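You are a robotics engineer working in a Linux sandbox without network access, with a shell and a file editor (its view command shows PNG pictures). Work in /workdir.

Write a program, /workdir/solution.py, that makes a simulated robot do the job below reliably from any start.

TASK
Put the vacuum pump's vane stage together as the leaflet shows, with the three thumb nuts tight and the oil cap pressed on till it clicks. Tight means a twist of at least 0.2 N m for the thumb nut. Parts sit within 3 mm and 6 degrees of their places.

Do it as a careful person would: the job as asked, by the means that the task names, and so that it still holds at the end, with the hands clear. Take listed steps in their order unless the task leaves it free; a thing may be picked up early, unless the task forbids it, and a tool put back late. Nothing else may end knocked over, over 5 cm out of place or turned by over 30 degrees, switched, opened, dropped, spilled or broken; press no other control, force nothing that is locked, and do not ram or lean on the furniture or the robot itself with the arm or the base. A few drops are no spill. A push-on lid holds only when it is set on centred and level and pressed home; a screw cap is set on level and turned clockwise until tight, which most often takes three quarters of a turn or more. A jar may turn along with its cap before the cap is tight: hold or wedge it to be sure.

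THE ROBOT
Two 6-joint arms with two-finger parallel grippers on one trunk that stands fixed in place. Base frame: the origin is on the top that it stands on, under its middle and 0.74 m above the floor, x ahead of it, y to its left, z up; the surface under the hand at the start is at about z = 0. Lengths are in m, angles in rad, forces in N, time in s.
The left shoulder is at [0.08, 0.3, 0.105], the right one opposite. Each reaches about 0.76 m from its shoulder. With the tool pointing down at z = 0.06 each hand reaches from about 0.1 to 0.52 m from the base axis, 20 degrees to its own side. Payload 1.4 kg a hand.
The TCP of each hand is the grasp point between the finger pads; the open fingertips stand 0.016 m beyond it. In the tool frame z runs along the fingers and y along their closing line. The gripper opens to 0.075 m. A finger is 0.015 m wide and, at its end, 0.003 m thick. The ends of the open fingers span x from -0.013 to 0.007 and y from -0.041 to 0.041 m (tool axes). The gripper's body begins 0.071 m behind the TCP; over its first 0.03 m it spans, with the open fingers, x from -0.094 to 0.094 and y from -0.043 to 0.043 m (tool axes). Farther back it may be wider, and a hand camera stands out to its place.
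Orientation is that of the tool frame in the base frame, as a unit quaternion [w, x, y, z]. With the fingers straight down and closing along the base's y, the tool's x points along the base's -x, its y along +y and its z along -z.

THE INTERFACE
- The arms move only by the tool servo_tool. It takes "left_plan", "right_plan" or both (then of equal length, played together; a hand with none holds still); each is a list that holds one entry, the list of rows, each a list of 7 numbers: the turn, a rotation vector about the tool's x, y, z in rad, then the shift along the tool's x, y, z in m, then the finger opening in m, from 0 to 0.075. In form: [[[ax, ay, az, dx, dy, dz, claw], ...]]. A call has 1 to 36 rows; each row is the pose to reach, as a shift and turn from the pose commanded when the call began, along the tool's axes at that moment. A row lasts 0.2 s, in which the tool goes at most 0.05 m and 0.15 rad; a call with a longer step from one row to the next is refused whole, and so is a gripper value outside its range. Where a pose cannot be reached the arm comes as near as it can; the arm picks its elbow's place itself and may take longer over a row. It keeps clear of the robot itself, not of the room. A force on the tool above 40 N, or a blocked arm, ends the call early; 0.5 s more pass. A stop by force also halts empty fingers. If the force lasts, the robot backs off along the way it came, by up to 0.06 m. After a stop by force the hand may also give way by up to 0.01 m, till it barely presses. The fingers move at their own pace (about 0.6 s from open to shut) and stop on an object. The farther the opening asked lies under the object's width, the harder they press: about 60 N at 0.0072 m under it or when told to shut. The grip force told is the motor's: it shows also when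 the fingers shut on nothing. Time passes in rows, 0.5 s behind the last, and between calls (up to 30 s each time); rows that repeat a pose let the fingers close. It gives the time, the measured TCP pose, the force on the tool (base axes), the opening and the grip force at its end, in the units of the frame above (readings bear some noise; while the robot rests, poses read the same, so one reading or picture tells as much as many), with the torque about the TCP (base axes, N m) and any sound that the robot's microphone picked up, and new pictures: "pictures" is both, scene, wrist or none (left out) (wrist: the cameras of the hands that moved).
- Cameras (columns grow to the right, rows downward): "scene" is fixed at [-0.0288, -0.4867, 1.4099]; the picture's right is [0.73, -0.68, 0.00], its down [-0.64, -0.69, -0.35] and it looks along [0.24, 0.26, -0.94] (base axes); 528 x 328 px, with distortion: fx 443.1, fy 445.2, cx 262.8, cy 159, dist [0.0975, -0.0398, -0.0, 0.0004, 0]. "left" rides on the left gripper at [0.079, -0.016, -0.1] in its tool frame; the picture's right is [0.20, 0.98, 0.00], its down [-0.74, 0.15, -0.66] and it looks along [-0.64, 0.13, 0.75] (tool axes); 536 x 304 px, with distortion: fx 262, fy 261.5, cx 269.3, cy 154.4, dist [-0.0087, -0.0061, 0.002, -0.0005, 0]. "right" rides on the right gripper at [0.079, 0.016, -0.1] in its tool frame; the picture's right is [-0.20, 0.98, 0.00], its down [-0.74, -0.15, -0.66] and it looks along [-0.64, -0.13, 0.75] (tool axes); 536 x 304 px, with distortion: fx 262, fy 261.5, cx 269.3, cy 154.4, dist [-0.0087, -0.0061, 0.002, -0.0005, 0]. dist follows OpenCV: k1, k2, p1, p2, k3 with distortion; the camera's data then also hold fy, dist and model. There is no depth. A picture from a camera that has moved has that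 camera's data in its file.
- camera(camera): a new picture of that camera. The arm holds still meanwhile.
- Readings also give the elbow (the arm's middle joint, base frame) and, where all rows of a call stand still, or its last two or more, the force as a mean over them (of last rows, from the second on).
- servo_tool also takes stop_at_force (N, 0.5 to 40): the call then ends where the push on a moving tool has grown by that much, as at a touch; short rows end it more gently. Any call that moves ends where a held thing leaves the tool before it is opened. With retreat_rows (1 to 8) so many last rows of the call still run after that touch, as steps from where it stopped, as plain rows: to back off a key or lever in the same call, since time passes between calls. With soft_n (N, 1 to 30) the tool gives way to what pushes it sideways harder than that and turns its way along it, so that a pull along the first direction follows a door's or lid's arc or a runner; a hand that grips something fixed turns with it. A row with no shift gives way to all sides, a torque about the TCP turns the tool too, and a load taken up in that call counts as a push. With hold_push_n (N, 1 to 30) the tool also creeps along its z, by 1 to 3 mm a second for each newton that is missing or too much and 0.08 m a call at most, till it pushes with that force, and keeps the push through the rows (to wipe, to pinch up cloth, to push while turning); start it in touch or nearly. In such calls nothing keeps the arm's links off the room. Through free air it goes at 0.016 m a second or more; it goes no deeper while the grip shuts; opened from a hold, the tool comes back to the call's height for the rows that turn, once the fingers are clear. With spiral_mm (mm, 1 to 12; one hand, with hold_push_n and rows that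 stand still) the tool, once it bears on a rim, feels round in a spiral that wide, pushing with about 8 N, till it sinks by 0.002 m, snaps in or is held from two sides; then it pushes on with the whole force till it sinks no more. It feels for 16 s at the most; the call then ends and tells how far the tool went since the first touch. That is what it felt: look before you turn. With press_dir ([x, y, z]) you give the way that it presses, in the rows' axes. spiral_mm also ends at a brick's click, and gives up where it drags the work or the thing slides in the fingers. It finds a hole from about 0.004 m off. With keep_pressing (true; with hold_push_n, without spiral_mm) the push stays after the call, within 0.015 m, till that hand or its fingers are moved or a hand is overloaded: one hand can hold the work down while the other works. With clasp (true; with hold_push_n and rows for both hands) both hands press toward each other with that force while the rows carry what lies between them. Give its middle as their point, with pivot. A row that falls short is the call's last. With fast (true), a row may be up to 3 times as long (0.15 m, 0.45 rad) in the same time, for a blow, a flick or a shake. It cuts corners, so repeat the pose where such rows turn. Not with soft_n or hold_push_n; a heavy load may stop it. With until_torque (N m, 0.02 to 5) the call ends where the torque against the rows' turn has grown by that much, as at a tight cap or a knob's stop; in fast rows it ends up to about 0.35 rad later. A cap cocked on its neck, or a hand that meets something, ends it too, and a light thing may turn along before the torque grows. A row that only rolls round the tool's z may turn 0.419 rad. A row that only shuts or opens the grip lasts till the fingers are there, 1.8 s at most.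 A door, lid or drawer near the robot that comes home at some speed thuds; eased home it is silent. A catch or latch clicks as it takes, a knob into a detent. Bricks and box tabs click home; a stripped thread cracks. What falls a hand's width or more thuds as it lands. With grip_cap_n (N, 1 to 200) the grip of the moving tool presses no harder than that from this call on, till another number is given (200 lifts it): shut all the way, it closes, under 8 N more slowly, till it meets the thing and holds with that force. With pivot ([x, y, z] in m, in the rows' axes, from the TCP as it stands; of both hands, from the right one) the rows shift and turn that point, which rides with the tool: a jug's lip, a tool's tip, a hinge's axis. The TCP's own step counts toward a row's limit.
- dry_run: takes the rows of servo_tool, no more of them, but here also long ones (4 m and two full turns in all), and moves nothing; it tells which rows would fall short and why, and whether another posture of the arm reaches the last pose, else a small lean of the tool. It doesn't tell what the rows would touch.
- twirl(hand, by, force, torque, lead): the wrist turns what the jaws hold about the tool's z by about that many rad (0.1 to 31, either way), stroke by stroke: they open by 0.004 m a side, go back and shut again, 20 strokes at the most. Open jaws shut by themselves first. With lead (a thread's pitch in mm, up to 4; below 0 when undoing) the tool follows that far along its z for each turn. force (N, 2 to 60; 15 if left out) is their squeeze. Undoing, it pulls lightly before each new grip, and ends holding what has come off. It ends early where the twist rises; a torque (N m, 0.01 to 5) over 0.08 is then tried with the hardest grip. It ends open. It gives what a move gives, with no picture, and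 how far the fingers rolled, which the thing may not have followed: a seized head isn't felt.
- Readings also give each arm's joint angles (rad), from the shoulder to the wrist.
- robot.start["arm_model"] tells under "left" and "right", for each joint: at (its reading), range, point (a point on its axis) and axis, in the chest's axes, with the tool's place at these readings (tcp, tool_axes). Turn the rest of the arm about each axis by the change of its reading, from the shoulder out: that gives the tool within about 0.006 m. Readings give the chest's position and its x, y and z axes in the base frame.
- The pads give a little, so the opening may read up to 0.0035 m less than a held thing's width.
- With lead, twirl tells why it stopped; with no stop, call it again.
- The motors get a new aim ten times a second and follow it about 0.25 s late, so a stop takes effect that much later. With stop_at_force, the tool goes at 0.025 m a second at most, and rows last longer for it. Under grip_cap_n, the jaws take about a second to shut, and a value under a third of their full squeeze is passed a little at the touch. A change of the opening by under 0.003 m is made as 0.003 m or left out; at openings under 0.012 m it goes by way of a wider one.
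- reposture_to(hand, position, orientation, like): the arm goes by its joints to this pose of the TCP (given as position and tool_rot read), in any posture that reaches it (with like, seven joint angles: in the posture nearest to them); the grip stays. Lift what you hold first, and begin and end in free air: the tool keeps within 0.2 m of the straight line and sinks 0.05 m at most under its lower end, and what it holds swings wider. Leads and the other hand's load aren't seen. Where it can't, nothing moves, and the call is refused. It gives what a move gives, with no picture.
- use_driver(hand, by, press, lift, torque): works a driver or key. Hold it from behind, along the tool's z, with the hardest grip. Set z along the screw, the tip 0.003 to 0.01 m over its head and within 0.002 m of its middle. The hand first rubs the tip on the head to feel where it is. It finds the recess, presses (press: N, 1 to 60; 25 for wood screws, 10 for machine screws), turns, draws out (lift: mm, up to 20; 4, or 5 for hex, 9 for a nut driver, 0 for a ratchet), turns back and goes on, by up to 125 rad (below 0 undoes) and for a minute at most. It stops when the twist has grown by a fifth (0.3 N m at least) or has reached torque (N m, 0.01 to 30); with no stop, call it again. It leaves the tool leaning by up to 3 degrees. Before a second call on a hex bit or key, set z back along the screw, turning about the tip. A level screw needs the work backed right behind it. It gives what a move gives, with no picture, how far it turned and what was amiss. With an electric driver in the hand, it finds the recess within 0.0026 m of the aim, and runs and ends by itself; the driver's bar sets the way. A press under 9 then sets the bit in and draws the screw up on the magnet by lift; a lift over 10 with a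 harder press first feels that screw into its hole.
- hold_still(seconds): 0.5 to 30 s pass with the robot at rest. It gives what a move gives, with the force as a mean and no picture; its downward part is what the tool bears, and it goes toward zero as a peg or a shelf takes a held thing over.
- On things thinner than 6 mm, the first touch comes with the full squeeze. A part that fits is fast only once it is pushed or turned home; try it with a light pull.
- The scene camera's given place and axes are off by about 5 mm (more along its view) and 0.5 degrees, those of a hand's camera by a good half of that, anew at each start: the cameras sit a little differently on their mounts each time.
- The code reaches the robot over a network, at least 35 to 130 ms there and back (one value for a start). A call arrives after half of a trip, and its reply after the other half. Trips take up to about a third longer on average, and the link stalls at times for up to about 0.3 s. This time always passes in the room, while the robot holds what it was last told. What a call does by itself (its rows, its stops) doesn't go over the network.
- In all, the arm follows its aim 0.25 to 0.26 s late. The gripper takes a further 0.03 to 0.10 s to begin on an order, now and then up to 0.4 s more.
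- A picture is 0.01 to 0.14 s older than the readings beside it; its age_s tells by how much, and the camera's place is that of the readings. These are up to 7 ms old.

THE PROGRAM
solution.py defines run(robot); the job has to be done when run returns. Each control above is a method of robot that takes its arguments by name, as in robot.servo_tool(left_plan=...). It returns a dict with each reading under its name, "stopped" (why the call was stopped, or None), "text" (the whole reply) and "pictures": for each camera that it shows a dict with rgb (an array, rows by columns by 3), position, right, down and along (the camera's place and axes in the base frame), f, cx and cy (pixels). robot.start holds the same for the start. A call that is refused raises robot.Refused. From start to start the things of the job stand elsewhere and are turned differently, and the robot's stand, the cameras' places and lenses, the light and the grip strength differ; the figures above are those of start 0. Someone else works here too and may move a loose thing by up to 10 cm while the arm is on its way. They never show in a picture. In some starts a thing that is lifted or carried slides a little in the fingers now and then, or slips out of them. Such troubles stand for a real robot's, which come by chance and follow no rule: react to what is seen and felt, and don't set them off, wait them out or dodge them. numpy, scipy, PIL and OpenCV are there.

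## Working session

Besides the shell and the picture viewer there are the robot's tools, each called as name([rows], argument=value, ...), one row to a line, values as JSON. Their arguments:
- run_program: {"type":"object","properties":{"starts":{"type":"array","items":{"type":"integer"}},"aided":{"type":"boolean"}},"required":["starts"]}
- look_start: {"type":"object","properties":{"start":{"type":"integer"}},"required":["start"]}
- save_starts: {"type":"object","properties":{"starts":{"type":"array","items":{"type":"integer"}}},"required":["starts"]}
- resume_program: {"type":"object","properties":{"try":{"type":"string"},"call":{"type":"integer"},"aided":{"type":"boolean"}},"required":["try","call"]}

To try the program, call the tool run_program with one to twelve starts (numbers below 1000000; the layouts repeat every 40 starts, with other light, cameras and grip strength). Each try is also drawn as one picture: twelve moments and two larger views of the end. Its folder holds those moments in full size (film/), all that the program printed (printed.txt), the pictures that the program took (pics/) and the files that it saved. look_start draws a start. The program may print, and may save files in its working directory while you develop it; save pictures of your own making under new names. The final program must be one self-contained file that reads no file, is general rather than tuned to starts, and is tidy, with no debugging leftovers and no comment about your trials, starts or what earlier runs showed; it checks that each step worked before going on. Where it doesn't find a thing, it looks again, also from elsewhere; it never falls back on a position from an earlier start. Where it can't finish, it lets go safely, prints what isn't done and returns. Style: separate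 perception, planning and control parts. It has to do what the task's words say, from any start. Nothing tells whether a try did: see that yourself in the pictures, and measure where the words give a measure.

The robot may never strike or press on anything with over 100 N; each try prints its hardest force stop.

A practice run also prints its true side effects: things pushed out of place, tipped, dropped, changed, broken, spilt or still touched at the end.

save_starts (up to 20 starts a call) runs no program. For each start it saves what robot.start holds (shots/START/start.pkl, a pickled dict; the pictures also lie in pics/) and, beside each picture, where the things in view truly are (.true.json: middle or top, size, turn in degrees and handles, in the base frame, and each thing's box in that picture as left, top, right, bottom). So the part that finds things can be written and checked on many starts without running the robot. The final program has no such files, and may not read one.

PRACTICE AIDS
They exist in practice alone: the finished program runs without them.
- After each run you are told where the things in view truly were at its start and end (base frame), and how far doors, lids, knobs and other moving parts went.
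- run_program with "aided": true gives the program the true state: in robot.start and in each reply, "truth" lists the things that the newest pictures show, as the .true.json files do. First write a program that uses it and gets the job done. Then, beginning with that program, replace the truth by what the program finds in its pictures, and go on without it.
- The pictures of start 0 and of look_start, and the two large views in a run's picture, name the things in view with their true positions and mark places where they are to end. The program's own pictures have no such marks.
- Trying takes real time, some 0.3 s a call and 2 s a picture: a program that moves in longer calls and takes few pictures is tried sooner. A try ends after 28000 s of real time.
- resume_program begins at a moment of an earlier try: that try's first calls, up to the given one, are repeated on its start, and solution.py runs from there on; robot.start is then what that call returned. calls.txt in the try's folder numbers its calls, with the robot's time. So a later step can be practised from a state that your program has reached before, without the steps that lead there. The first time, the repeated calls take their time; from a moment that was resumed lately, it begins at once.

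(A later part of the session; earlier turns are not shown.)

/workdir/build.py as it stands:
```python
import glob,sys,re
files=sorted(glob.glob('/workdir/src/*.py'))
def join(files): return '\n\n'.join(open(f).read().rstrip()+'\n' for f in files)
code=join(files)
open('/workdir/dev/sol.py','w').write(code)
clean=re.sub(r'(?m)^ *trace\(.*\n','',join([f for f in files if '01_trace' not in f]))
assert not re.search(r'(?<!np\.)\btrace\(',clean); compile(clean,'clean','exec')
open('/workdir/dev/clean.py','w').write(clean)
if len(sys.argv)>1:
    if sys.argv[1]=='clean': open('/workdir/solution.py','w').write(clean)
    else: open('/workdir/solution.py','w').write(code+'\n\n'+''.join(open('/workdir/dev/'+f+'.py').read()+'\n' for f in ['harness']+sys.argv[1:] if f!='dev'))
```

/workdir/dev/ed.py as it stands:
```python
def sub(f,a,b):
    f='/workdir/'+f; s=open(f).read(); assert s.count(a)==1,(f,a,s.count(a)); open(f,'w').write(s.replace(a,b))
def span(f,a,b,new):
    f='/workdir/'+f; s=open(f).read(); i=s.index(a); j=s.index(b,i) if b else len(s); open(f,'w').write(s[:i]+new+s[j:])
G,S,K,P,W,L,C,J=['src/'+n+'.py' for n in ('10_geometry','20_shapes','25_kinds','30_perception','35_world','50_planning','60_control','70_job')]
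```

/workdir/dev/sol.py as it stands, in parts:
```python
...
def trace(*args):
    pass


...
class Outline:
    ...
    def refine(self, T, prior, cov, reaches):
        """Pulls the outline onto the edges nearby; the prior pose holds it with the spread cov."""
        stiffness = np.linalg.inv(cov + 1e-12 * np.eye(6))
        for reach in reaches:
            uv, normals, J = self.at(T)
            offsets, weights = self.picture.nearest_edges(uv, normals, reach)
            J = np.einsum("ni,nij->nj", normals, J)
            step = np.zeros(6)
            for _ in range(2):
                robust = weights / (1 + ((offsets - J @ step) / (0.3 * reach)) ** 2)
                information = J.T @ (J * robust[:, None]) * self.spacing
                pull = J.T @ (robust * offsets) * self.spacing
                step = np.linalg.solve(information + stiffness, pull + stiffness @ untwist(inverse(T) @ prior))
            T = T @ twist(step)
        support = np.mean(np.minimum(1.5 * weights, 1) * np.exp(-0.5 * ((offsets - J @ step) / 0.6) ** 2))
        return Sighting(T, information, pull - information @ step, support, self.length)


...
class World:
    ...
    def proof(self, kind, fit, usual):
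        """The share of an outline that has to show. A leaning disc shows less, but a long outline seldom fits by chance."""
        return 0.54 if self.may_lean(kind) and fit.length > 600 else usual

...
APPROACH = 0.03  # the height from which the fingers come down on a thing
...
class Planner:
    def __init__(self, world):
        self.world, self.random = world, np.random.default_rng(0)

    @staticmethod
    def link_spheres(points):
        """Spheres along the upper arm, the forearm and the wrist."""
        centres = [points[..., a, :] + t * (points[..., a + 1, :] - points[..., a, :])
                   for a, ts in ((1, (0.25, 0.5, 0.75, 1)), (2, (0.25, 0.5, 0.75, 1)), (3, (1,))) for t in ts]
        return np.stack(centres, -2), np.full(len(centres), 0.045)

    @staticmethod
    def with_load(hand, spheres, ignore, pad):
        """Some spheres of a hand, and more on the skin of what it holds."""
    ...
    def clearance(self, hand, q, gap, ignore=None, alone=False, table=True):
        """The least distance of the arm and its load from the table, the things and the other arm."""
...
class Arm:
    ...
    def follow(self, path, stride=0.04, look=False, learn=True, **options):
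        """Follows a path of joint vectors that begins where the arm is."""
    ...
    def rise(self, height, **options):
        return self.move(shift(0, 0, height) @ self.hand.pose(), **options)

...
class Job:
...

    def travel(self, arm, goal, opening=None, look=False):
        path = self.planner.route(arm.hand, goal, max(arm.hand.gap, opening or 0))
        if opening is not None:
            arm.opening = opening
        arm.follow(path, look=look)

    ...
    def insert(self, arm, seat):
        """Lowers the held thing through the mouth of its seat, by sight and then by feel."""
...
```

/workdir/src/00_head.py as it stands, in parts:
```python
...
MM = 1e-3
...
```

View /workdir/runs/042_start56/film.png

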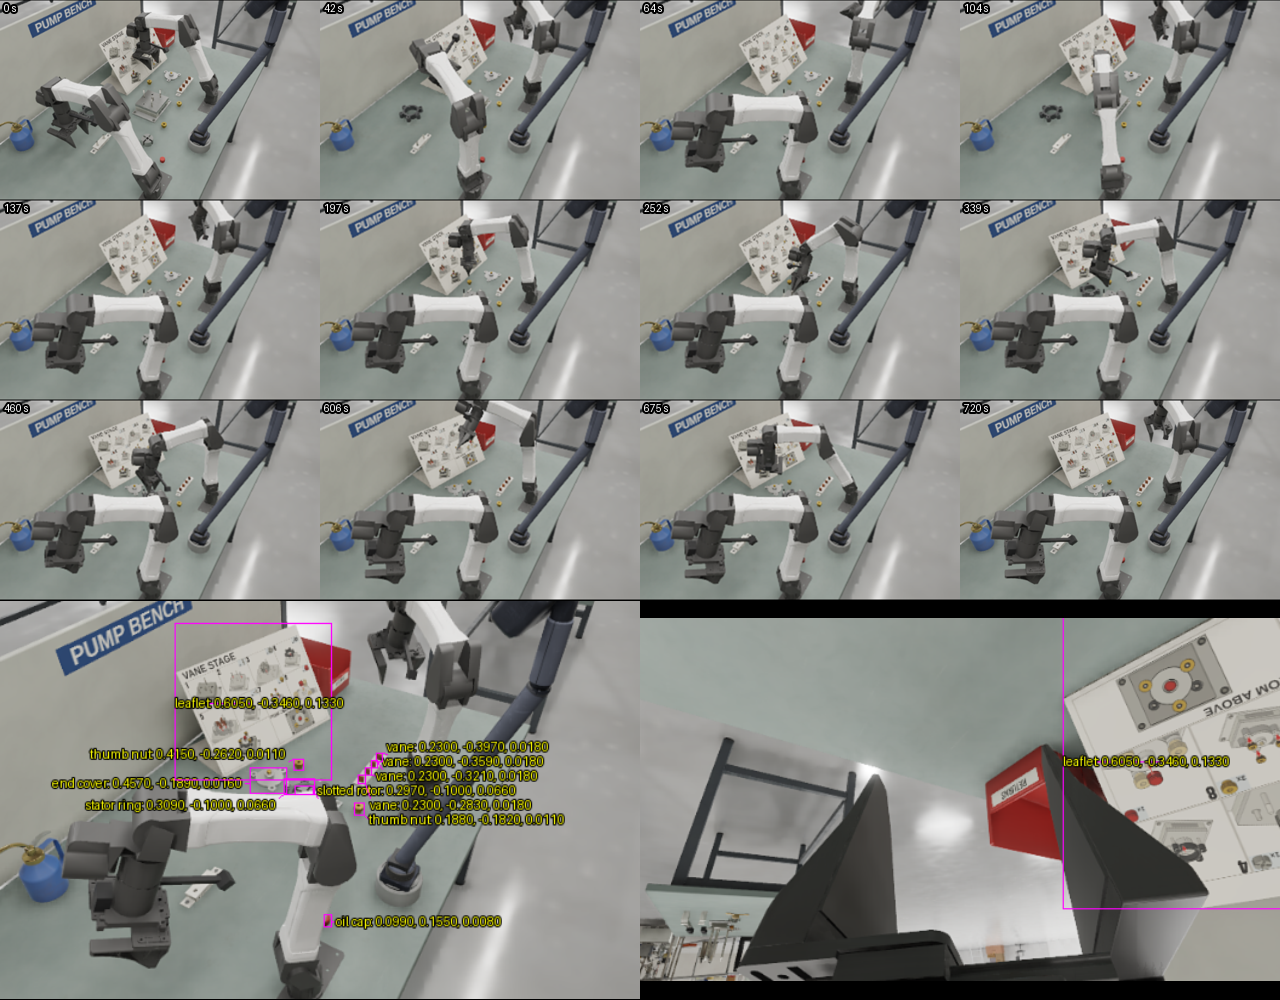

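```bash
cd /workdir && dev/tr 42:10 80 104 | cut -c1-170 | head -50; echo; dev/tr 42:16 86 100 | cut -c1-200 | head -40
```

```text
[80]   dry every row is in reach
[80] grip rotor left yaw 84 pitch -30 -30 52 aside 0.0 open 68 room 1000 0.03
[82] at grip [ 0.23  0.08 -0.57 -0.86  1.57 -3.05]
[82] at grip [  0.23   0.08  -0.57 -15.82   1.59  22.96]
[84] at grip [-0.08  0.07 -0.29 -1.64 -0.88 -0.06]
[85] at grip [-0.37  0.46 -0.03 -0.02  0.07 -0.32]
[86] gap 51.3 52.0
[87] in hand [-0.24  0.21  0.12 -0.02 -0.01 -0.3 ]
[88]   servo_tool left rows 36 t 245.4 gap 0.0 F [-0.5, 0.1, -1.4] M [-0.02, -0.02, 0.05] stopped in row 22 (left hand): the held thing left the tool; the commanded pose 
[88] TROUBLE it slipped out of the fingers
[104] found rotor 0.79 334 [ 238.2 -227.5   26.5] [-1.    0.03 -0.  ] -52

[88] found dowel pin 1.05 86 [365.4 -72.2   3.9] [-0.46  0.89  0.  ] -153
[93]   dry every row is in reach
[93] grip dowel pin right yaw 120 pitch 45 45 8 aside 0.0 open 15 room 3 0.075
[94]   servo_tool right rows 31 t 247.3 gap 0.014 F [-4.9, -3.2, 6.4] M [0.08, -0.41, -0.01] stopped in row 31 (right hand): the arm was blocked (hand on something outside); the commanded pose is now 
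[94] TROUBLE no grip on it is left to try
[96]   servo_tool right rows 13 t 249.6 gap 0.0675 F [0.2, -0.3, 0.3] M [-0.03, 0.01, -0.02] stopped in row 3 (right hand): the force on the tool passed its limit at 59 N (the readings are from after 
[98]   dry every row is in reach
[98] grip dowel pin right yaw -63 pitch -20 -70 8 aside 0.0 open 15 room 3 0.075
[99]   servo_tool right rows 28 t 262.4 gap 0.0149 F [2.8, 1.6, 0.9] M [-0.03, 0.03, 0.01]  {'stops so far': '2, the hardest at 59 N'}
[99] at grip [-0.7   0.17  1.65  1.18  2.05  1.18]
[99] at grip [ -0.7    0.17   1.65 -22.9    2.17  67.97]
```

```bash
cd /workdir && dev/tr 42:16 88 97 v | cut -c1-330 | head -50; cat src/60_control.py
```

```text
[88]   servo_tool right rows 32 t 223.7 gap 0.0 F [0.4, 1.0, 1.0] M [0.03, -0.04, -0.01]  
[88]      see pump base sup 0.78 len 1353 chi   7.0 [ 0.4 -0.5 -0.   1.2  1.   0.7]
[88]      see stator ri sup 0.78 len 1024 chi   4.0 [-0.1 -0.1 -0.  -0.1 -0.5  0.5]
[88] found dowel pin 1.05 86 [365.4 -72.2   3.9] [-0.46  0.89  0.  ] -153
[89]   reposture_to right rows 0 t 225.1 gap 0.0 F [-1.4, -1.0, -1.5] M [0.0, 0.01, 0.01]  
[90]   servo_tool right rows 32 t 232.1 gap 0.0751 F [-0.2, 0.4, -0.8] M [-0.02, 0.03, -0.04]  
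[90]      see pump base sup 0.89 len 1299 chi   3.3 [-0.1 -0.2 -0.1  0.4 -0.6 -0.5]
[90]      see stator ri sup 0.68 len  222 chi   1.9 [-0.  -0.  -0.1 -0.3 -0.4  0.2]
[90]      see dowel pin sup 0.75 len   86 chi   0.9 [ 0.  -0.  -0.   0.1  0.2 -0.1]
[90]      see dowel pin sup 0.50 len   94 chi   2.7 [-0.   2.   0.  -0.  -0.1  1. ]
[91]   reposture_to right rows 0 t 233.3 gap 0.0751 F [1.3, -1.0, -0.2] M [0.03, 0.02, -0.02]  
[92]   servo_tool right rows 5 t 234.8 gap 0.0751 F [0.9, 0.2, -0.7] M [0.01, 0.0, -0.01]  
[92]      see pump base sup 0.89 len 1310 chi   2.8 [ 0.  -0.   0.1 -0.4  0.3 -0.3]
[92]      see stator ri sup 0.71 len  224 chi   1.6 [-0.  -0.   0.  -0.1 -0.3  0.2]
[92]      see dowel pin sup 0.74 len   84 chi   0.6 [-0.1 -0.   0.   0.1  0.1 -0.1]
[92]      see dowel pin sup 0.53 len  106 chi   2.1 [-0.   1.1  0.   0.  -0.   0.1]
[93]   dry every row is in reach
[93] grip dowel pin right yaw 120 pitch 45 45 8 aside 0.0 open 15 room 3 0.075
[94]   servo_tool right rows 31 t 247.3 gap 0.014 F [-4.9, -3.2, 6.4] M [0.08, -0.41, -0.01] stopped in row 31 (right hand): the arm was blocked (hand on something outside); the commanded pose is now 
[94]      see pump base sup 0.74 len 1179 chi   4.7 [ 0.1  0.3 -0.  -0.9 -0.3  0.3]
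[94]      see stator ri sup 0.63 len  664 chi   4.7 [ 0.1  0.   0.1  0.   0.4 -0.6]
[94]      see dowel pin sup 0.80 len  156 chi  36.2 [-0.  -2.5  0.   1.7 -0.3  0.2]
[94]      see dowel pin sup 0.82 len   96 chi   0.2 [-0.   0.1 -0.  -0.   0.   0.1]
[94] TROUBLE no grip on it is left to try
[95]   reposture_to right rows 0 t 248.6 gap 0.0143 F [-2.3, -1.6, 3.4] M [0.03, -0.16, 0.03]  {'stops so far': 1}
[96]   servo_tool right rows 13 t 249.6 gap 0.0675 F [0.2, -0.3, 0.3] M [-0.03, 0.01, -0.02] stopped in row 3 (right hand): the force on the tool passed its limit at 59 N (the readings are from after 
[96]      see pump base sup 0.83 len  959 chi   5.5 [ 0.1  0.2 -0.3  0.1 -0.6  0.3]
[96]      see stator ri sup 0.66 len  732 chi   7.0 [ 0.1  0.1  0.2  0.4  0.2 -0.7]
[96]      see dowel pin sup 0.85 len   98 chi   0.5 [-0.   0.  -0.   0.   0.   0.1]
[96]      see dowel pin sup 0.76 len  106 chi   0.3 [ 0.  -0.3 -0.  -0.   0.  -0. ]
[97]   reposture_to right rows 0 t 255.9 gap 0.0675 F [0.8, -0.2, 0.0] M [-0.02, 0.0, -0.03]  {'stops so far': '2, the hardest at 59 N'}
# ======================================================================================
# Control: moving one arm against the friction of its joints
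# ======================================================================================

def read_pose(reply, name):
    w, x, y, z = reply[name + "_tool_rot"]
    return pose(Rotation.from_quat([x, y, z, w]).as_matrix(), reply[name + "_position"])


def read_joints(reply, hand):
    """The joint readings, sharpened by the tool's pose, which is told with more digits."""
    q = np.array(reply[hand.name + "_joint angles"])[[0, 1, 3, 4, 5, 6]]
    T, told = hand.chain.tool(q), read_pose(reply, hand.name)
    miss = np.r_[untwist(told @ inverse(T))[:3], told[:3, 3] - T[:3, 3]]
    J, weight = hand.chain.jacobian(q, T[:3, 3]), np.repeat([8e-4, 1e-4], 3) ** -2
    return q + np.linalg.solve(J.T @ (J * weight[:, None]) + np.eye(6) / 7e-4 ** 2, J.T @ (weight * miss))


STIFFNESS = np.array([80.0, 80, 80, 10, 10, 10])  # of the joints, in N m per rad
SCATTER = np.array([2.1, 3.6, 4.2, 3.3, 2.3, 2.8]) * 1e-3  # of where they come to rest


class Lag:
    """A joint stops short of its aim by its friction, and droops under weight. This learns by how
    much, with a small Kalman filter for each joint."""

    def __init__(self, hand):
        self.hand = hand
        # Columns: friction, its growth with reach, droop, its growth with reach and with the load.
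        self.terms = MM * np.array([[10, 0, 0, 0, 0], [20, 60, -2, -10, -120], [21, 20, -4, -30, -120],
                                    [24, 0, 0, 0, -980], [22, 0, 0, 0, -980], [18, 0, 0, 0, -980]])
        sigma = abs(self.terms) * 0.25 + MM * np.array([1, 15, 3, 25, 0])
        self.cov = sigma[:, :, None] ** 2 * np.eye(5)

    def causes(self, q, heading):
        own, load = self.hand.levers(q)
        own = own - [0, 0.25, 0.25, 0, 0, 0]
        return np.stack(np.broadcast_arrays(heading, heading * own, 1, own, load), -1)

    def aim(self, q, heading=0.0):
        """The aim that brings the joints to q, each coming from the side that its heading tells."""
        return q + (self.causes(q, heading) * self.terms).sum(-1)

    def learn(self, miss, heading, driven, scatter):
        self.cov[:, [0, 2], [0, 2]] += 0.0005 ** 2
        for j, causes in zip(np.flatnonzero(driven), self.causes(self.hand.q, heading)[driven]):
            gain = self.cov[j] @ causes / (causes @ self.cov[j] @ causes + scatter ** 2 + 0.1 * miss[j] ** 2)
            self.terms[j] -= gain * miss[j]
            self.cov[j] -= np.outer(gain, causes @ self.cov[j])


class Arm:
    """Turns joint paths into rows for one arm, and passes what it is told on to the world."""

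    def __init__(self, robot, world, hand):
        self.robot, self.world, self.hand, self.name = robot, world, hand, hand.name
        self.lag, self.command, self.opening, self.clicked = Lag(hand), None, WIDE_OPEN, False
        self.take(robot.start)

    def take(self, reply):
        """Passes a reply's readings and pictures on to the world."""
        self.reply = reply
        self.clicked |= any(sound in str(reply.get("heard")) for sound in ("snap", "click"))
        for hand in self.world.hands.values():
            hand.moved_to(read_joints(reply, hand))
            hand.gap = reply[hand.name + "_finger_gap"]
        if reply.get("stopped") or any("out of reach" in key for key in reply):
            self.command = None
        if self.hand.held is not None and (self.hand.gap < 0.5 * self.hand.held_gap or "left the tool" in str(reply["stopped"])):
            self.world.lose(self.hand.held)
            raise Slip("it slipped out of the fingers")
        if reply is not self.robot.start and self.name in (reply.get("pictures") or {}):
            self.world.look(self.hand, reply["pictures"][self.name])

    def anchor(self):
        """Makes the commanded pose, which the rows count from, a known one."""
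        T = self.hand.chain.tool(self.lag.aim(self.hand.q))
        x, y, z, w = Rotation.from_matrix(T[:3, :3]).as_quat().tolist()
        with contextlib.suppress(self.robot.Refused):
            self.take(self.robot.reposture_to(hand=self.name, position=T[:3, 3].tolist(), orientation=[w, x, y, z]))
        self.command = T

    def send(self, aims, look=False, openings=None, **options):
        """Runs through the joint aims, one row each, with more rows where a step is too long."""
        if self.command is None:
            self.anchor()
        chain = self.hand.chain
        openings = np.broadcast_to(self.opening if openings is None else openings, len(aims))
        rows, last = [], self.command
        for T, opening in zip(chain.tool(np.asarray(aims)), openings):
            step = untwist(inverse(last) @ T)
            count = int(max(norm(step[:3]) / 0.148, norm(step[3:]) / 0.049)) + 1
            rows += [(last @ twist(step * k / count), float(opening)) for k in range(1, count + 1)]
            last = T
        self.opening = float(openings[-1])
        while rows and self.command is not None:
            now, rows = rows[:36], rows[36:]
            plan = [[*untwist(inverse(self.command) @ T).tolist(), opening] for T, opening in now]
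            self.command = now[-1][0]
            self.take(self.robot.servo_tool(**{self.name + "_plan": [plan]}, **options,
                                            pictures="wrist" if look and not rows else "none"))
        return self.command is not None

    def paced(self, path, stride):
        """The path cut into rows of even length that start and end gently."""
        T = self.hand.chain.tool(path)
        turn = np.arccos(np.clip((np.einsum("nij,nij->n", T[1:, :3, :3], T[:-1, :3, :3]) - 1) / 2, -1, 1))
        along = np.r_[0, np.cumsum(np.maximum(norm(np.diff(T[:, :3, 3], axis=0)) / stride, turn / 0.125))]
        marks = np.cumsum(np.r_[0.5, np.ones(max(0, int(np.ceil(along[-1] - 1)))), 0.5])
        return np.array([np.interp(marks / marks[-1] * along[-1], along, joint) for joint in path.T]).T

    def follow(self, path, stride=0.04, look=False, learn=True, **options):
        """Follows a path of joint vectors that begins where the arm is."""
        start = self.hand.q
        marks = self.paced(np.asarray(path), stride)
        steps = np.diff(marks, axis=0, prepend=start[None])
        heading = np.clip(steps / 0.0008, -1, 1)
        aims = self.lag.aim(np.r_[[start], marks, marks[-1:], marks[-1:]], np.r_[heading[:1], heading, heading[-1:], 0 * heading[:1]])
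        done = self.send(np.clip(aims, JOINT_LOW + 0.003, JOINT_HIGH - 0.003), look, **options)
        trace("follow", self, start, marks, aims, learn)
        miss = self.hand.q - marks[-1]
        far = abs(marks[-1] - start).max() > 0.4
        if done and learn:
            driven = (abs(heading[-1]) == 1) & (abs(marks[-1] - start) > 0.004) & (abs(miss) < 0.02)
            self.lag.learn(miss, heading[-1], driven, 0.01 if far else 0.004)
        if far or learn and abs(miss).max() > 0.015:
            self.command = None
        return done

    def line_to(self, tool):
        """The path that takes the true tool straight to a pose."""
        start = self.hand.pose()
        step = untwist(inverse(start) @ tool)
        count = int(max(norm(step[:3]) / 0.1, norm(step[3:]) / 0.01)) + 1
        path = self.hand.joints_for(np.array([start @ twist(step * k / count) for k in range(1, count + 1)]))
        if joint_margin(path).min() < -0.04:
            raise Trouble("the arm cannot reach that pose")
        return np.r_[[self.hand.q], path]

    def move(self, tool, stride=0.012, **options):
        return self.follow(self.line_to(tool), stride, **options)

    def nudge(self, tool, point, tolerance, **options):
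        """Corrects a small miss of a point that rides with the tool. Each joint that moves comes to
        rest a little at random, so only those move that are worth it."""
        hand = self.hand
        change = tool @ inverse(hand.pose())
        miss = np.r_[untwist(change)[:3], apply(change, point[None])[0] - point] / tolerance
        if norm(miss) > 6:
            return self.move(tool, **options)
        J = hand.chain.jacobian(hand.q + hand.error(hand.q), point) / tolerance[:, None]
        choices = []
        for moving in itertools.product((0, 1), repeat=6):
            A = J * moving
            step = np.linalg.solve(A.T @ A + np.eye(6) / 0.05 ** 2, A.T @ miss)
            outside = max(0.0, -joint_margin(hand.q + step))
            choices.append((np.sum((A @ step - miss) ** 2) + np.sum((A * SCATTER) ** 2) + 1e3 * outside, step))
        return self.follow([hand.q, hand.q + min(choices[1:], key=lambda choice: choice[0])[1]], **options)

    def rise(self, height, **options):
        return self.move(shift(0, 0, height) @ self.hand.pose(), **options)

    def can_follow(self, path, opening):
        """Asks the robot whether it would let the arm go along a path."""
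        if self.command is None:
            self.anchor()
        tools = self.hand.chain.tool(self.lag.aim(path[np.linspace(0, len(path) - 1, min(len(path), 36)).astype(int)]))
        plan = np.array([[*untwist(inverse(self.command) @ T), opening] for T in tools])
        for last, turn in itertools.pairwise(plan[:, :3]):
            if norm(turn - last) > np.pi:  # past half a turn, keep going the same way round
                turn *= 1 - 2 * np.pi / norm(turn)
        with contextlib.suppress(self.robot.Refused):
            return "fall short" not in self.robot.dry_run(**{self.name + "_plan": [plan.tolist()]})["text"]
        return False

    def press(self, force):
        """Pushes straight down with a force, or as much of it as the wrist bears, by aiming each joint
        past its place. Then it lets up again."""
        hand = self.hand
        torque = hand.chain.jacobian(hand.q + hand.error(hand.q), hand.pose()[:3, 3])[5] * -force
        torque *= min(1.0, 0.33 / abs(torque / STIFFNESS).max())
        shares = np.r_[np.linspace(0, 1, 7)[1:], 1, 1, 1][:, None]
        self.send(self.lag.aim(hand.q + shares * torque / STIFFNESS, np.clip(torque, -1, 1)))
        self.rest(rows=2, look=True)

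    def wring(self, path, torque, briskly):
        """Turns what the fingers hold clockwise along a path: briskly till it gets stiff, then in ever
        smaller steps till it withstands a torque at rest. Returns the most that it withstood."""
        hand, withstood = self.hand, [0.0]
        if briskly and self.follow(path, learn=False, until_torque=0.35):
            return 0.0
        fine = np.insert(path, range(1, len(path)), (path[1:] + path[:-1]) / 2, axis=0)
        k = norm(fine - hand.q).argmin()
        while withstood[-1] < torque and k < len(fine) - 1:
            k = min(k + 1 + int(14 * (torque - withstood[-1])) * (len(withstood) > 1), len(fine) - 1)
            self.send([self.lag.aim(fine[k], np.clip((fine[k] - fine[k - 1]) / 0.002, -1, 1))] * 3)
            wound_up = yaw_of(hand.chain.tool(hand.q) @ inverse(hand.chain.tool(fine[k]))) * STIFFNESS[5]
            withstood.append(min(self.reply[self.name + "_ft_torque"][2], wound_up + 0.1))
            trace("wring", k, self.reply[self.name + "_ft_torque"][2], round(wound_up, 2))
        return max(withstood)

    def is_gripping(self):
        return self.opening == 0 and self.hand.gap > 0.002

    def shut_on(self, width):
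        self.rest(0.0, rows=4)
        trace("gap", self.hand.gap / MM, width / MM)
        if abs(self.hand.gap + MM - width) > 3 * MM:
            raise Trouble("the fingers missed it")

    def open_by(self, width):
        self.rest(min(self.hand.gap + width, WIDE_OPEN), rows=3)

    def feel_in(self, force, radius):
        """Presses down and feels round in a spiral till the held thing sinks."""
        reply = self.robot.servo_tool(**{self.name + "_plan": [[[0.0] * 6 + [self.opening]] * 2]}, hold_push_n=force,
                                      spiral_mm=radius / MM, press_dir=(-self.hand.pose()[2, :3]).tolist(), pictures="wrist")
        self.command = None
        self.take(reply)

    def rest(self, opening=None, rows=1, look=False, **options):
        """Stays put, perhaps to move the fingers or to take a picture."""
        return self.send([self.lag.aim(self.hand.q)] * rows, look, opening, **options)
```

```bash
cd /workdir && cat > tmp/e4.py <<'EOF'
import sys; sys.path.insert(0,'/workdir/dev')
from ed import *
sub(W,"return 0.54 if","return 0.58 if")
sub(J,"""                for _ in range(2):
                    with contextlib.suppress(Trouble):
                        arm.rise(APPROACH, learn=False)
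                if arm.hand.held""","""                self.get_clear(arm)
                if arm.hand.held""")
sub(J,"""    def travel(self, arm, goal, opening=None, look=False):
        path = self""",'''    def get_clear(self, arm):
        """Lifts the hand out of the work: straight up as far as the wrist can, then by shoulder and elbow alone."""
        for _ in range(2):
            try:
                arm.rise(APPROACH, learn=False)
            except Trouble:
                arm.follow([arm.hand.q, self.planner.raised(arm.hand, arm.hand.q, APPROACH)], learn=False)

    def travel(self, arm, goal, opening=None, look=False):
        if opening is not None and not self.planner.may_open(arm.hand, opening):
            trace("no room to open")
            self.get_clear(arm)
        path = self''')
sub(L,"""    @staticmethod
    def raised(""",'''    def may_open(self, hand, opening):
        """Whether the fingers have room to go to another opening where they are."""
        rooms = [self.clearance(hand, hand.q[None], gap, alone=True, table=False)[0] for gap in np.linspace(hand.gap, opening, 6)]
        return min(rooms) > min(0.004, rooms[0] - MM)

    @staticmethod
    def raised(''')
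EOF
python tmp/e4.py && python build.py full && cat src/00_head.py src/10_geometry.py | head -60; cat dev/rep
```

```text
"""Assembles the vane stage of a vacuum pump with two soft arms and their hand cameras.

The file has six parts: geometry and kinematics, the shapes of the things, perception,
planning, control, and the job itself. Lengths are in m unless a name says mm.
"""
import contextlib
import itertools

import cv2
import numpy as np
from scipy.spatial import ConvexHull
from scipy.spatial.transform import Rotation

MM = 1e-3
DEG = np.pi / 180
X, Y, Z = np.eye(3)


class Trouble(Exception):
    """A step did not work out."""


class Slip(Trouble):
    """A thing has left the fingers."""


class Impasse(Exception):
    """The job cannot be finished."""
# ======================================================================================
# Geometry and kinematics
# ======================================================================================

def norm(v):
    return np.linalg.norm(v, axis=-1)


def unit(v):
    return v / np.maximum(norm(v), 1e-12)[..., None]


def skew(v):
    return np.array([[0, -v[2], v[1]], [v[2], 0, -v[0]], [-v[1], v[0], 0]])


def pose(rotation=np.eye(3), position=(0, 0, 0)):
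    T = np.eye(4)
    T[:3, :3], T[:3, 3] = rotation, position
    return T


def shift(*position):
    """The shift by x, y, z, by a vector, or by each of a stack of vectors."""
    v = np.asarray(position[0] if len(position) == 1 else position, float)
    T = np.tile(np.eye(4), v.shape[:-1] + (1, 1))
    T[..., :3, 3] = v
    return T


def spin(axis, angles):
    """The turn (or turns) about an axis through the origin, as 4 x 4 matrices."""
#!/bin/bash
# usage: rep RUN  -- one-line summaries of all starts of a run
for d in $(ls -dv /workdir/runs/$(printf %03d $1)_start*); do
f=$d/trace.txt
echo "== ${d##*_} calls $(tail -1 $f | cut -d']' -f1 | tr -d '[') done $(grep -c DONE $f) spirals $(grep -c '] spiral' $f) tamps $(grep -c tamped $f) | $(grep -o 'stroke 0\.[2-9][0-9]' $f | cut -d' ' -f2 | tr '\n' ' ')"
grep -e TROUBLE -e MOVED -e Error -e REFUSED -e "heard" -e "stopped in" -e "out of reach" $f | grep -v -e "it sank" -e "torque grew" -e "'snap'" | sed -E 's/servo_tool (left|right) rows [0-9]+ t [0-9.]+//; s/M \[[^]]*\]//; s/  */ /g' | cut -c1-${COLS:-150} | head -${N:-12}
done
```

run_program(starts=[78,79,80,81,82,83,84,85,86,87,88,89], aided=true)

```text
start 78: the program ran to its end; ended at 1290 s after 518 calls; force stops 0; side effects: none; picture: runs/043_start78/film.png
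truly, at the start (base frame, m): dowel pin middle [0.38, 0.232, 0.021], turned -90.0 degrees; dowel pin middle [0.38, 0.188, 0.021], turned -90.0 degrees; slotted rotor middle [0.155, 0.148, 0.014], turned -131.0 degrees; stator ring middle [0.421, 0.051, 0.014], turned 0.0 degrees; vane middle [0.23, -0.283, 0.018], turned 0.0 degrees; vane middle [0.23, -0.321, 0.018], turned 0.0 degrees; vane middle [0.23, -0.359, 0.018], turned 0.0 degrees; vane middle [0.23, -0.397, 0.018], turned 0.0 degrees; end cover middle [0.368, -0.35, 0.016], turned -84.0 degrees; thumb nut middle [0.351, -0.238, 0.011], turned -43.0 degrees; thumb nut middle [0.444, -0.183, 0.011], turned 130.0 degrees; thumb nut middle [0.411, -0.126, 0.011], turned -135.0 degrees; oil cap middle [0.174, 0.076, 0.008], turned -86.0 degrees; leaflet middle [0.601, -0.323, 0.133], turned -91.0 degrees; oil can middle [0.66, 0.4, 0.093], turned -75.0 degrees
truly, at the end (base frame, m): dowel pin middle [0.323, -0.059, 0.057], turned -47.0 degrees; slotted rotor middle [0.297, -0.1, 0.066], turned 0.0 degrees; stator ring middle [0.309, -0.1, 0.066], turned -90.0 degrees; vane middle [0.315, -0.1, 0.066], turned 0.0 degrees; vane middle [0.297, -0.082, 0.066], turned 90.0 degrees; vane middle [0.297, -0.119, 0.066], turned 90.0 degrees; vane middle [0.278, -0.1, 0.066], turned 0.0 degrees; end cover middle [0.295, -0.091, 0.096], turned 30.0 degrees; thumb nut middle [0.347, -0.1, 0.099], turned -13.0 degrees; thumb nut middle [0.277, -0.059, 0.099], turned 154.0 degrees; thumb nut middle [0.277, -0.141, 0.099], turned -54.0 degrees; leaflet middle [0.601, -0.323, 0.133], turned -91.0 degrees
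The vane stage is together, the nuts are tight and the cap is on.

start 79: the program ran to its end; ended at 1463 s after 599 calls; force stops 0; side effects: none; picture: runs/043_start79/film.png
truly, at the start (base frame, m): slotted rotor middle [0.304, 0.167, 0.014], turned -47.0 degrees; stator ring middle [0.16, -0.024, 0.014], turned -8.0 degrees; vane middle [0.23, -0.383, 0.018], turned 0.0 degrees; vane middle [0.23, -0.421, 0.018], turned 0.0 degrees; vane middle [0.23, -0.459, 0.018], turned 0.0 degrees; vane middle [0.23, -0.497, 0.018], turned 0.0 degrees; end cover middle [0.33, -0.589, 0.016], turned -59.0 degrees; thumb nut middle [0.322, -0.43, 0.011], turned -145.0 degrees; thumb nut middle [0.374, -0.105, 0.011], turned 58.0 degrees; thumb nut middle [0.065, -0.51, 0.011], turned 152.0 degrees; oil cap middle [0.285, 0.034, 0.008], turned 119.0 degrees; oil can middle [0.66, 0.3, 0.093], turned -75.0 degrees; leaflet middle [0.574, -0.411, 0.133], turned -94.0 degrees
truly, at the end (base frame, m): slotted rotor middle [0.297, -0.2, 0.066], turned 180.0 degrees; stator ring middle [0.309, -0.2, 0.066], turned -90.0 degrees; end cover middle [0.31, -0.199, 0.095], turned -90.0 degrees; thumb nut middle [0.347, -0.2, 0.099], turned -143.0 degrees; thumb nut middle [0.277, -0.241, 0.099], turned -19.0 degrees; thumb nut middle [0.277, -0.159, 0.099], turned 138.0 degrees; oil cap middle [0.3, -0.199, 0.11], turned 120.0 degrees; leaflet middle [0.574, -0.411, 0.133], turned -94.0 degrees
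vane: it slipped out of the fingers
The vane stage is together, the nuts are tight and the cap is on.

start 80: the program ran to its end; ended at 1483 s after 634 calls; force stops 0; side effects: none; picture: runs/043_start80/film.png
truly, at the start (base frame, m): dowel pin middle [0.38, 0.232, 0.021], turned -90.0 degrees; dowel pin middle [0.38, 0.188, 0.021], turned -90.0 degrees; slotted rotor middle [0.307, 0.085, 0.014], turned -87.0 degrees; stator ring middle [0.161, -0.043, 0.014], turned 159.0 degrees; vane middle [0.23, -0.283, 0.018], turned 0.0 degrees; vane middle [0.23, -0.321, 0.018], turned 0.0 degrees; vane middle [0.23, -0.359, 0.018], turned 0.0 degrees; vane middle [0.23, -0.397, 0.018], turned 0.0 degrees; end cover middle [0.434, -0.377, 0.016], turned -132.0 degrees; thumb nut middle [0.445, -0.273, 0.011], turned 52.0 degrees; thumb nut middle [0.501, -0.162, 0.011], turned -115.0 degrees; thumb nut middle [0.164, -0.349, 0.011], turned 84.0 degrees; oil cap middle [0.344, 0.317, 0.008], turned 164.0 degrees; leaflet middle [0.643, -0.269, 0.133], turned -90.0 degrees; oil can middle [0.66, 0.4, 0.093], turned -75.0 degrees
truly, at the end (base frame, m): stator ring middle [0.309, -0.1, 0.066], turned -90.0 degrees; end cover middle [0.31, -0.1, 0.095], turned -90.0 degrees; thumb nut middle [0.277, -0.059, 0.099], turned 103.0 degrees; thumb nut middle [0.347, -0.1, 0.099], turned -125.0 degrees; thumb nut middle [0.277, -0.141, 0.099], turned -90.0 degrees; oil cap middle [0.3, -0.1, 0.11], turned 30.0 degrees
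The vane stage is together, the nuts are tight and the cap is on.

start 81: the program ran to its end; ended at 1362 s after 509 calls; force stops 0; side effects: none; picture: runs/043_start81/film.png
truly, at the start (base frame, m): dowel pin middle [0.38, 0.132, 0.021], turned -90.0 degrees; slotted rotor middle [0.568, -0.001, 0.014], turned -143.0 degrees; stator ring middle [0.266, 0.148, 0.014], turned -156.0 degrees; vane middle [0.23, -0.383, 0.018], turned 0.0 degrees; vane middle [0.23, -0.421, 0.018], turned 0.0 degrees; vane middle [0.23, -0.459, 0.018], turned 0.0 degrees; vane middle [0.23, -0.497, 0.018], turned 0.0 degrees; end cover middle [0.342, -0.426, 0.016], turned 174.0 degrees; thumb nut middle [0.092, -0.459, 0.011], turned 121.0 degrees; thumb nut middle [0.192, -0.133, 0.011], turned -104.0 degrees; thumb nut middle [0.36, -0.008, 0.011], turned 19.0 degrees; oil cap middle [0.297, -0.055, 0.008], turned 24.0 degrees; oil can middle [0.66, 0.3, 0.093], turned -75.0 degrees
truly, at the end (base frame, m): dowel pin middle [0.323, -0.241, 0.057], turned -61.0 degrees; dowel pin middle [0.323, -0.159, 0.057], turned -121.0 degrees; slotted rotor middle [0.297, -0.2, 0.066], turned 180.0 degrees; stator ring middle [0.309, -0.2, 0.066], turned -90.0 degrees; vane middle [0.297, -0.221, 0.066], turned 90.0 degrees; vane middle [0.279, -0.2, 0.066], turned 0.0 degrees; vane middle [0.315, -0.2, 0.066], turned 0.0 degrees; vane middle [0.297, -0.179, 0.066], turned 90.0 degrees; end cover middle [0.31, -0.199, 0.095], turned -90.0 degrees; thumb nut middle [0.277, -0.241, 0.099], turned -159.0 degrees; thumb nut middle [0.347, -0.2, 0.099], turned 43.0 degrees; thumb nut middle [0.277, -0.159, 0.099], turned 85.0 degrees; oil cap middle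 [0.3, -0.199, 0.11], turned -65.0 degrees; leaflet middle [0.58, -0.357, 0.133], turned -101.0 degrees
The vane stage is together, the nuts are tight and the cap is on.

start 82: the program ran to its end; ended at 1537 s after 730 calls; force stops 0; side effects: none; picture: runs/043_start82/film.png
truly, at the start (base frame, m): dowel pin middle [0.38, 0.332, 0.021], turned -90.0 degrees; dowel pin middle [0.38, 0.288, 0.021], turned -90.0 degrees; slotted rotor middle [0.174, 0.453, 0.014], turned -105.0 degrees; stator ring middle [0.207, 0.23, 0.014], turned 164.0 degrees; vane middle [0.23, -0.183, 0.018], turned 0.0 degrees; vane middle [0.23, -0.221, 0.018], turned 0.0 degrees; vane middle [0.23, -0.259, 0.018], turned 0.0 degrees; vane middle [0.23, -0.297, 0.018], turned 0.0 degrees; end cover middle [0.31, -0.408, 0.016], turned 86.0 degrees; thumb nut middle [0.077, -0.081, 0.011], turned -102.0 degrees; thumb nut middle [0.183, -0.004, 0.011], turned 142.0 degrees; thumb nut middle [0.283, -0.17, 0.011], turned -129.0 degrees; oil cap middle [0.43, -0.085, 0.008], turned 7.0 degrees; leaflet middle [0.59, -0.14, 0.133], turned -88.0 degrees; oil can middle [0.66, 0.5, 0.093], turned -75.0 degrees; parts bin middle [0.62, -0.58, 0.063], turned -92.0 degrees
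truly, at the end (base frame, m): dowel pin middle [0.323, -0.041, 0.057], turned -106.0 degrees; stator ring middle [0.309, 0.0, 0.066], turned -90.0 degrees; end cover middle [0.296, 0.009, 0.096], turned 30.0 degrees; thumb nut middle [0.277, -0.041, 0.099], turned 95.0 degrees; thumb nut middle [0.277, 0.041, 0.099], turned 126.0 degrees; thumb nut middle [0.347, 0.0, 0.099], turned 74.0 degrees; oil cap middle [0.3, 0.0, 0.11], turned -35.0 degrees
The vane stage is together, the nuts are tight and the cap is on.

start 83: the program ran to its end; ended at 1460 s after 611 calls; force stops 0; side effects: none; picture: runs/043_start83/film.png
truly, at the start (base frame, m): dowel pin middle [0.38, 0.232, 0.021], turned -90.0 degrees; dowel pin middle [0.38, 0.188, 0.021], turned -90.0 degrees; slotted rotor middle [0.478, 0.175, 0.014], turned 81.0 degrees; stator ring middle [0.172, 0.109, 0.014], turned -57.0 degrees; end cover middle [0.408, -0.412, 0.016], turned 167.0 degrees; thumb nut middle [0.143, -0.024, 0.011], turned -1.0 degrees; thumb nut middle [0.403, 0.02, 0.011], turned -49.0 degrees; thumb nut middle [0.29, 0.046, 0.011], turned -160.0 degrees; oil cap middle [0.335, 0.159, 0.008], turned -97.0 degrees; leaflet middle [0.633, -0.278, 0.133], turned -92.0 degrees; oil can middle [0.66, 0.4, 0.093], turned -75.0 degrees
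truly, at the end (base frame, m): dowel pin middle [0.323, -0.059, 0.057], turned -46.0 degrees; stator ring middle [0.309, -0.1, 0.066], turned -90.0 degrees; end cover middle [0.296, -0.108, 0.096], turned 150.0 degrees; thumb nut middle [0.347, -0.1, 0.099], turned -149.0 degrees; thumb nut middle [0.277, -0.141, 0.099], turned -11.0 degrees; thumb nut middle [0.277, -0.059, 0.099], turned 172.0 degrees; oil cap middle [0.3, -0.1, 0.11], turned -102.0 degrees
rotor: it is not where it seemed to be
oil cap: it is not where it seemed to be
The vane stage is together, the nuts are tight and the cap is on.

start 84: the program ran to its end; ended at 1443 s after 572 calls; force stops 0; side effects: none; picture: runs/043_start84/film.png
truly, at the start (base frame, m): slotted rotor middle [0.276, 0.612, 0.014], turned -15.0 degrees; stator ring middle [0.103, 0.479, 0.014], turned 43.0 degrees; end cover middle [0.369, -0.067, 0.016], turned 143.0 degrees; thumb nut middle [0.315, 0.458, 0.011], turned -125.0 degrees; thumb nut middle [0.354, 0.037, 0.011], turned 70.0 degrees; thumb nut middle [0.22, -0.077, 0.011], turned 10.0 degrees; oil cap middle [0.441, 0.332, 0.008], turned -73.0 degrees; parts bin middle [0.62, -0.28, 0.063], turned -92.0 degrees; leaflet middle [0.612, 0.07, 0.133], turned -96.0 degrees
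truly, at the end (base frame, m): dowel pin middle [0.323, 0.341, 0.057], turned -61.0 degrees; stator ring middle [0.309, 0.3, 0.066], turned -90.0 degrees; end cover middle [0.295, 0.292, 0.096], turned 150.0 degrees; thumb nut middle [0.277, 0.341, 0.099], turned 174.0 degrees; thumb nut middle [0.277, 0.259, 0.099], turned 125.0 degrees; thumb nut middle [0.347, 0.3, 0.099], turned -53.0 degrees; oil cap middle [0.3, 0.301, 0.11], turned -172.0 degrees
The vane stage is together, the nuts are tight and the cap is on.

start 85: the program ran to its end; ended at 1513 s after 603 calls; force stops 0; side effects: none; picture: runs/043_start85/film.png
truly, at the start (base frame, m): dowel pin middle [0.38, 0.332, 0.021], turned -90.0 degrees; dowel pin middle [0.38, 0.288, 0.021], turned -90.0 degrees; slotted rotor middle [0.212, 0.296, 0.014], turned 171.0 degrees; stator ring middle [0.155, 0.139, 0.014], turned 162.0 degrees; vane middle [0.23, -0.183, 0.018], turned 0.0 degrees; vane middle [0.23, -0.221, 0.018], turned 0.0 degrees; vane middle [0.23, -0.259, 0.018], turned 0.0 degrees; vane middle [0.23, -0.297, 0.018], turned 0.0 degrees; end cover middle [0.341, -0.316, 0.016], turned -120.0 degrees; thumb nut middle [0.133, -0.01, 0.011], turned -99.0 degrees; thumb nut middle [0.041, -0.169, 0.011], turned 110.0 degrees; thumb nut middle [0.42, -0.059, 0.011], turned 78.0 degrees; oil cap middle [0.169, -0.131, 0.008], turned 30.0 degrees; leaflet middle [0.636, -0.101, 0.133], turned -88.0 degrees; oil can middle [0.66, 0.5, 0.093], turned -75.0 degrees; parts bin middle [0.62, -0.58, 0.063], turned -92.0 degrees
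truly, at the end (base frame, m): dowel pin middle [0.323, 0.041, 0.057], turned -92.0 degrees; stator ring middle [0.309, 0.0, 0.066], turned -90.0 degrees; end cover middle [0.31, 0.001, 0.095], turned -90.0 degrees; thumb nut middle [0.277, 0.041, 0.099], turned -84.0 degrees; thumb nut middle [0.277, -0.041, 0.099], turned 53.0 degrees; thumb nut middle [0.347, 0.0, 0.099], turned -114.0 degrees; oil cap middle [0.3, 0.001, 0.11], turned -33.0 degrees
thumb nut: it is not in its place
thumb nut: the fingers do not get to it
The vane stage is together, the nuts are tight and the cap is on.

start 86: the program ran to its end; ended at 1582 s after 698 calls; force stops 0; side effects: none; picture: runs/043_start86/film.png
truly, at the start (base frame, m): dowel pin middle [0.38, 0.332, 0.021], turned -90.0 degrees; dowel pin middle [0.38, 0.288, 0.021], turned -90.0 degrees; slotted rotor middle [0.263, 0.456, 0.014], turned 41.0 degrees; stator ring middle [0.258, 0.258, 0.014], turned 65.0 degrees; vane middle [0.23, -0.259, 0.018], turned 0.0 degrees; vane middle [0.23, -0.297, 0.018], turned 0.0 degrees; end cover middle [0.37, -0.274, 0.016], turned 170.0 degrees; thumb nut middle [0.337, -0.135, 0.011], turned -29.0 degrees; thumb nut middle [0.116, -0.095, 0.011], turned 81.0 degrees; thumb nut middle [0.331, -0.39, 0.011], turned -6.0 degrees; oil cap middle [0.431, 0.019, 0.008], turned 156.0 degrees; leaflet middle [0.59, -0.207, 0.133], turned -89.0 degrees; oil can middle [0.66, 0.5, 0.093], turned -75.0 degrees; parts bin middle [0.62, -0.58, 0.063], turned -92.0 degrees
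truly, at the end (base frame, m): dowel pin middle [0.324, -0.041, 0.057], turned -17.0 degrees; stator ring middle [0.309, 0.0, 0.066], turned -90.0 degrees; end cover middle [0.296, -0.008, 0.095], turned 150.0 degrees; thumb nut middle [0.347, 0.0, 0.099], turned 160.0 degrees; thumb nut middle [0.277, 0.041, 0.099], turned 26.0 degrees
The vane stage is together, the nuts are tight and the cap is on.

start 87: the program ran to its end; ended at 691 s after 202 calls; force stops 0; side effects: none; picture: runs/043_start87/film.png
truly, at the start (base frame, m): dowel pin middle [0.38, 0.182, 0.021], turned -90.0 degrees; dowel pin middle [0.38, 0.138, 0.021], turned -90.0 degrees; slotted rotor middle [0.189, 0.078, 0.014], turned -80.0 degrees; stator ring middle [0.598, -0.001, 0.014], turned 173.0 degrees; vane middle [0.23, -0.333, 0.018], turned 0.0 degrees; vane middle [0.23, -0.371, 0.018], turned 0.0 degrees; vane middle [0.23, -0.409, 0.018], turned 0.0 degrees; vane middle [0.23, -0.447, 0.018], turned 0.0 degrees; end cover middle [0.345, -0.562, 0.016], turned 143.0 degrees; thumb nut middle [0.32, -0.338, 0.011], turned -162.0 degrees; thumb nut middle [0.179, -0.254, 0.011], turned -148.0 degrees; thumb nut middle [0.407, 0.001, 0.011], turned -141.0 degrees; oil cap middle [0.273, 0.016, 0.008], turned -86.0 degrees; leaflet middle [0.639, -0.397, 0.133], turned -96.0 degrees; oil can middle [0.66, 0.35, 0.093], turned -75.0 degrees
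truly, at the end (base frame, m): slotted rotor middle [0.297, -0.15, 0.066], turned -90.0 degrees; stator ring middle [0.658, 0.02, 0.014], turned 173.0 degrees; vane middle [0.23, -0.333, 0.018], turned 0.0 degrees; vane middle [0.23, -0.371, 0.018], turned 0.0 degrees; vane middle [0.23, -0.409, 0.018], turned 0.0 degrees; vane middle [0.23, -0.447, 0.018], turned 0.0 degrees; end cover middle [0.345, -0.562, 0.016], turned 143.0 degrees; thumb nut middle [0.32, -0.338, 0.011], turned -162.0 degrees; thumb nut middle [0.179, -0.254, 0.011], turned -148.0 degrees; thumb nut middle [0.407, 0.001, 0.011], turned -141.0 degrees; oil cap middle [0.273, 0.016, 0.008], turned -86.0 degrees; leaflet middle [0.639, -0.397, 0.133], turned -96.0 degrees
stator ring: it is not where it seemed to be
olution.py", line 2082, in search
    raise Impasse("found no " + ", no ".join(kind.name for kind in kinds))
<run_path>.Impasse: found no stator ring

Not done: 1 x stator ring, 4 x vane, 1 x end cover, 3 x thumb nut, 1 x oil cap.

start 88: the program ran to its end; ended at 1302 s after 501 calls; force stops 0; side effects: none; picture: runs/043_start88/film.png
truly, at the start (base frame, m): slotted rotor middle [0.503, 0.503, 0.014], turned -44.0 degrees; stator ring middle [0.218, 0.383, 0.014], turned 77.0 degrees; end cover middle [0.119, 0.126, 0.016], turned 121.0 degrees; thumb nut middle [0.378, 0.037, 0.011], turned 50.0 degrees; thumb nut middle [0.305, -0.037, 0.011], turned -14.0 degrees; thumb nut middle [0.438, 0.199, 0.011], turned 92.0 degrees; oil cap middle [0.245, 0.593, 0.008], turned 108.0 degrees; parts bin middle [0.62, -0.38, 0.063], turned -92.0 degrees; leaflet middle [0.57, -0.06, 0.133], turned -96.0 degrees
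truly, at the end (base frame, m): dowel pin middle [0.324, 0.159, 0.057], turned 93.0 degrees; stator ring middle [0.309, 0.2, 0.066], turned -90.0 degrees; end cover middle [0.31, 0.201, 0.095], turned -90.0 degrees; thumb nut middle [0.277, 0.241, 0.099], turned -76.0 degrees; thumb nut middle [0.347, 0.2, 0.099], turned -17.0 degrees; thumb nut middle [0.277, 0.159, 0.099], turned -27.0 degrees; oil cap middle [0.3, 0.201, 0.11], turned 139.0 degrees
The vane stage is together, the nuts are tight and the cap is on.

start 89: the program ran to its end; ended at 924 s after 331 calls; force stops 0; side effects: none; picture: runs/043_start89/film.png
truly, at the start (base frame, m): dowel pin middle [0.38, 0.282, 0.021], turned -90.0 degrees; dowel pin middle [0.38, 0.238, 0.021], turned -90.0 degrees; slotted rotor middle [0.573, 0.072, 0.014], turned -8.0 degrees; stator ring middle [0.462, 0.038, 0.014], turned 61.0 degrees; end cover middle [0.121, -0.105, 0.016], turned -12.0 degrees; thumb nut middle [0.148, 0.077, 0.011], turned -178.0 degrees; thumb nut middle [0.284, -0.281, 0.011], turned 161.0 degrees; thumb nut middle [0.425, -0.217, 0.011], turned -27.0 degrees; oil cap middle [0.416, -0.123, 0.008], turned 152.0 degrees; leaflet middle [0.56, -0.275, 0.133], turned -91.0 degrees; oil can middle [0.66, 0.45, 0.093], turned -75.0 degrees; parts bin middle [0.62, -0.63, 0.063], turned -92.0 degrees
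truly, at the end (base frame, m): slotted rotor middle [0.297, -0.05, 0.066], turned 1.0 degrees; stator ring middle [0.309, -0.05, 0.066], turned -90.0 degrees; thumb nut middle [0.284, -0.281, 0.011], turned 161.0 degrees; leaflet middle [0.56, -0.275, 0.133], turned -91.0 degrees
stator ring: it slipped out of the fingers
stator ring: it slipped out of the fingers
stator ring: it slipped out of the fingers
end cover: it slipped out of the fingers
"solution.py", line 2082, in search
    raise Impasse("found no " + ", no ".join(kind.name for kind in kinds))
<run_path>.Impasse: found no end cover

Not done: 1 x end cover, 3 x thumb nut, 1 x oil cap.
```

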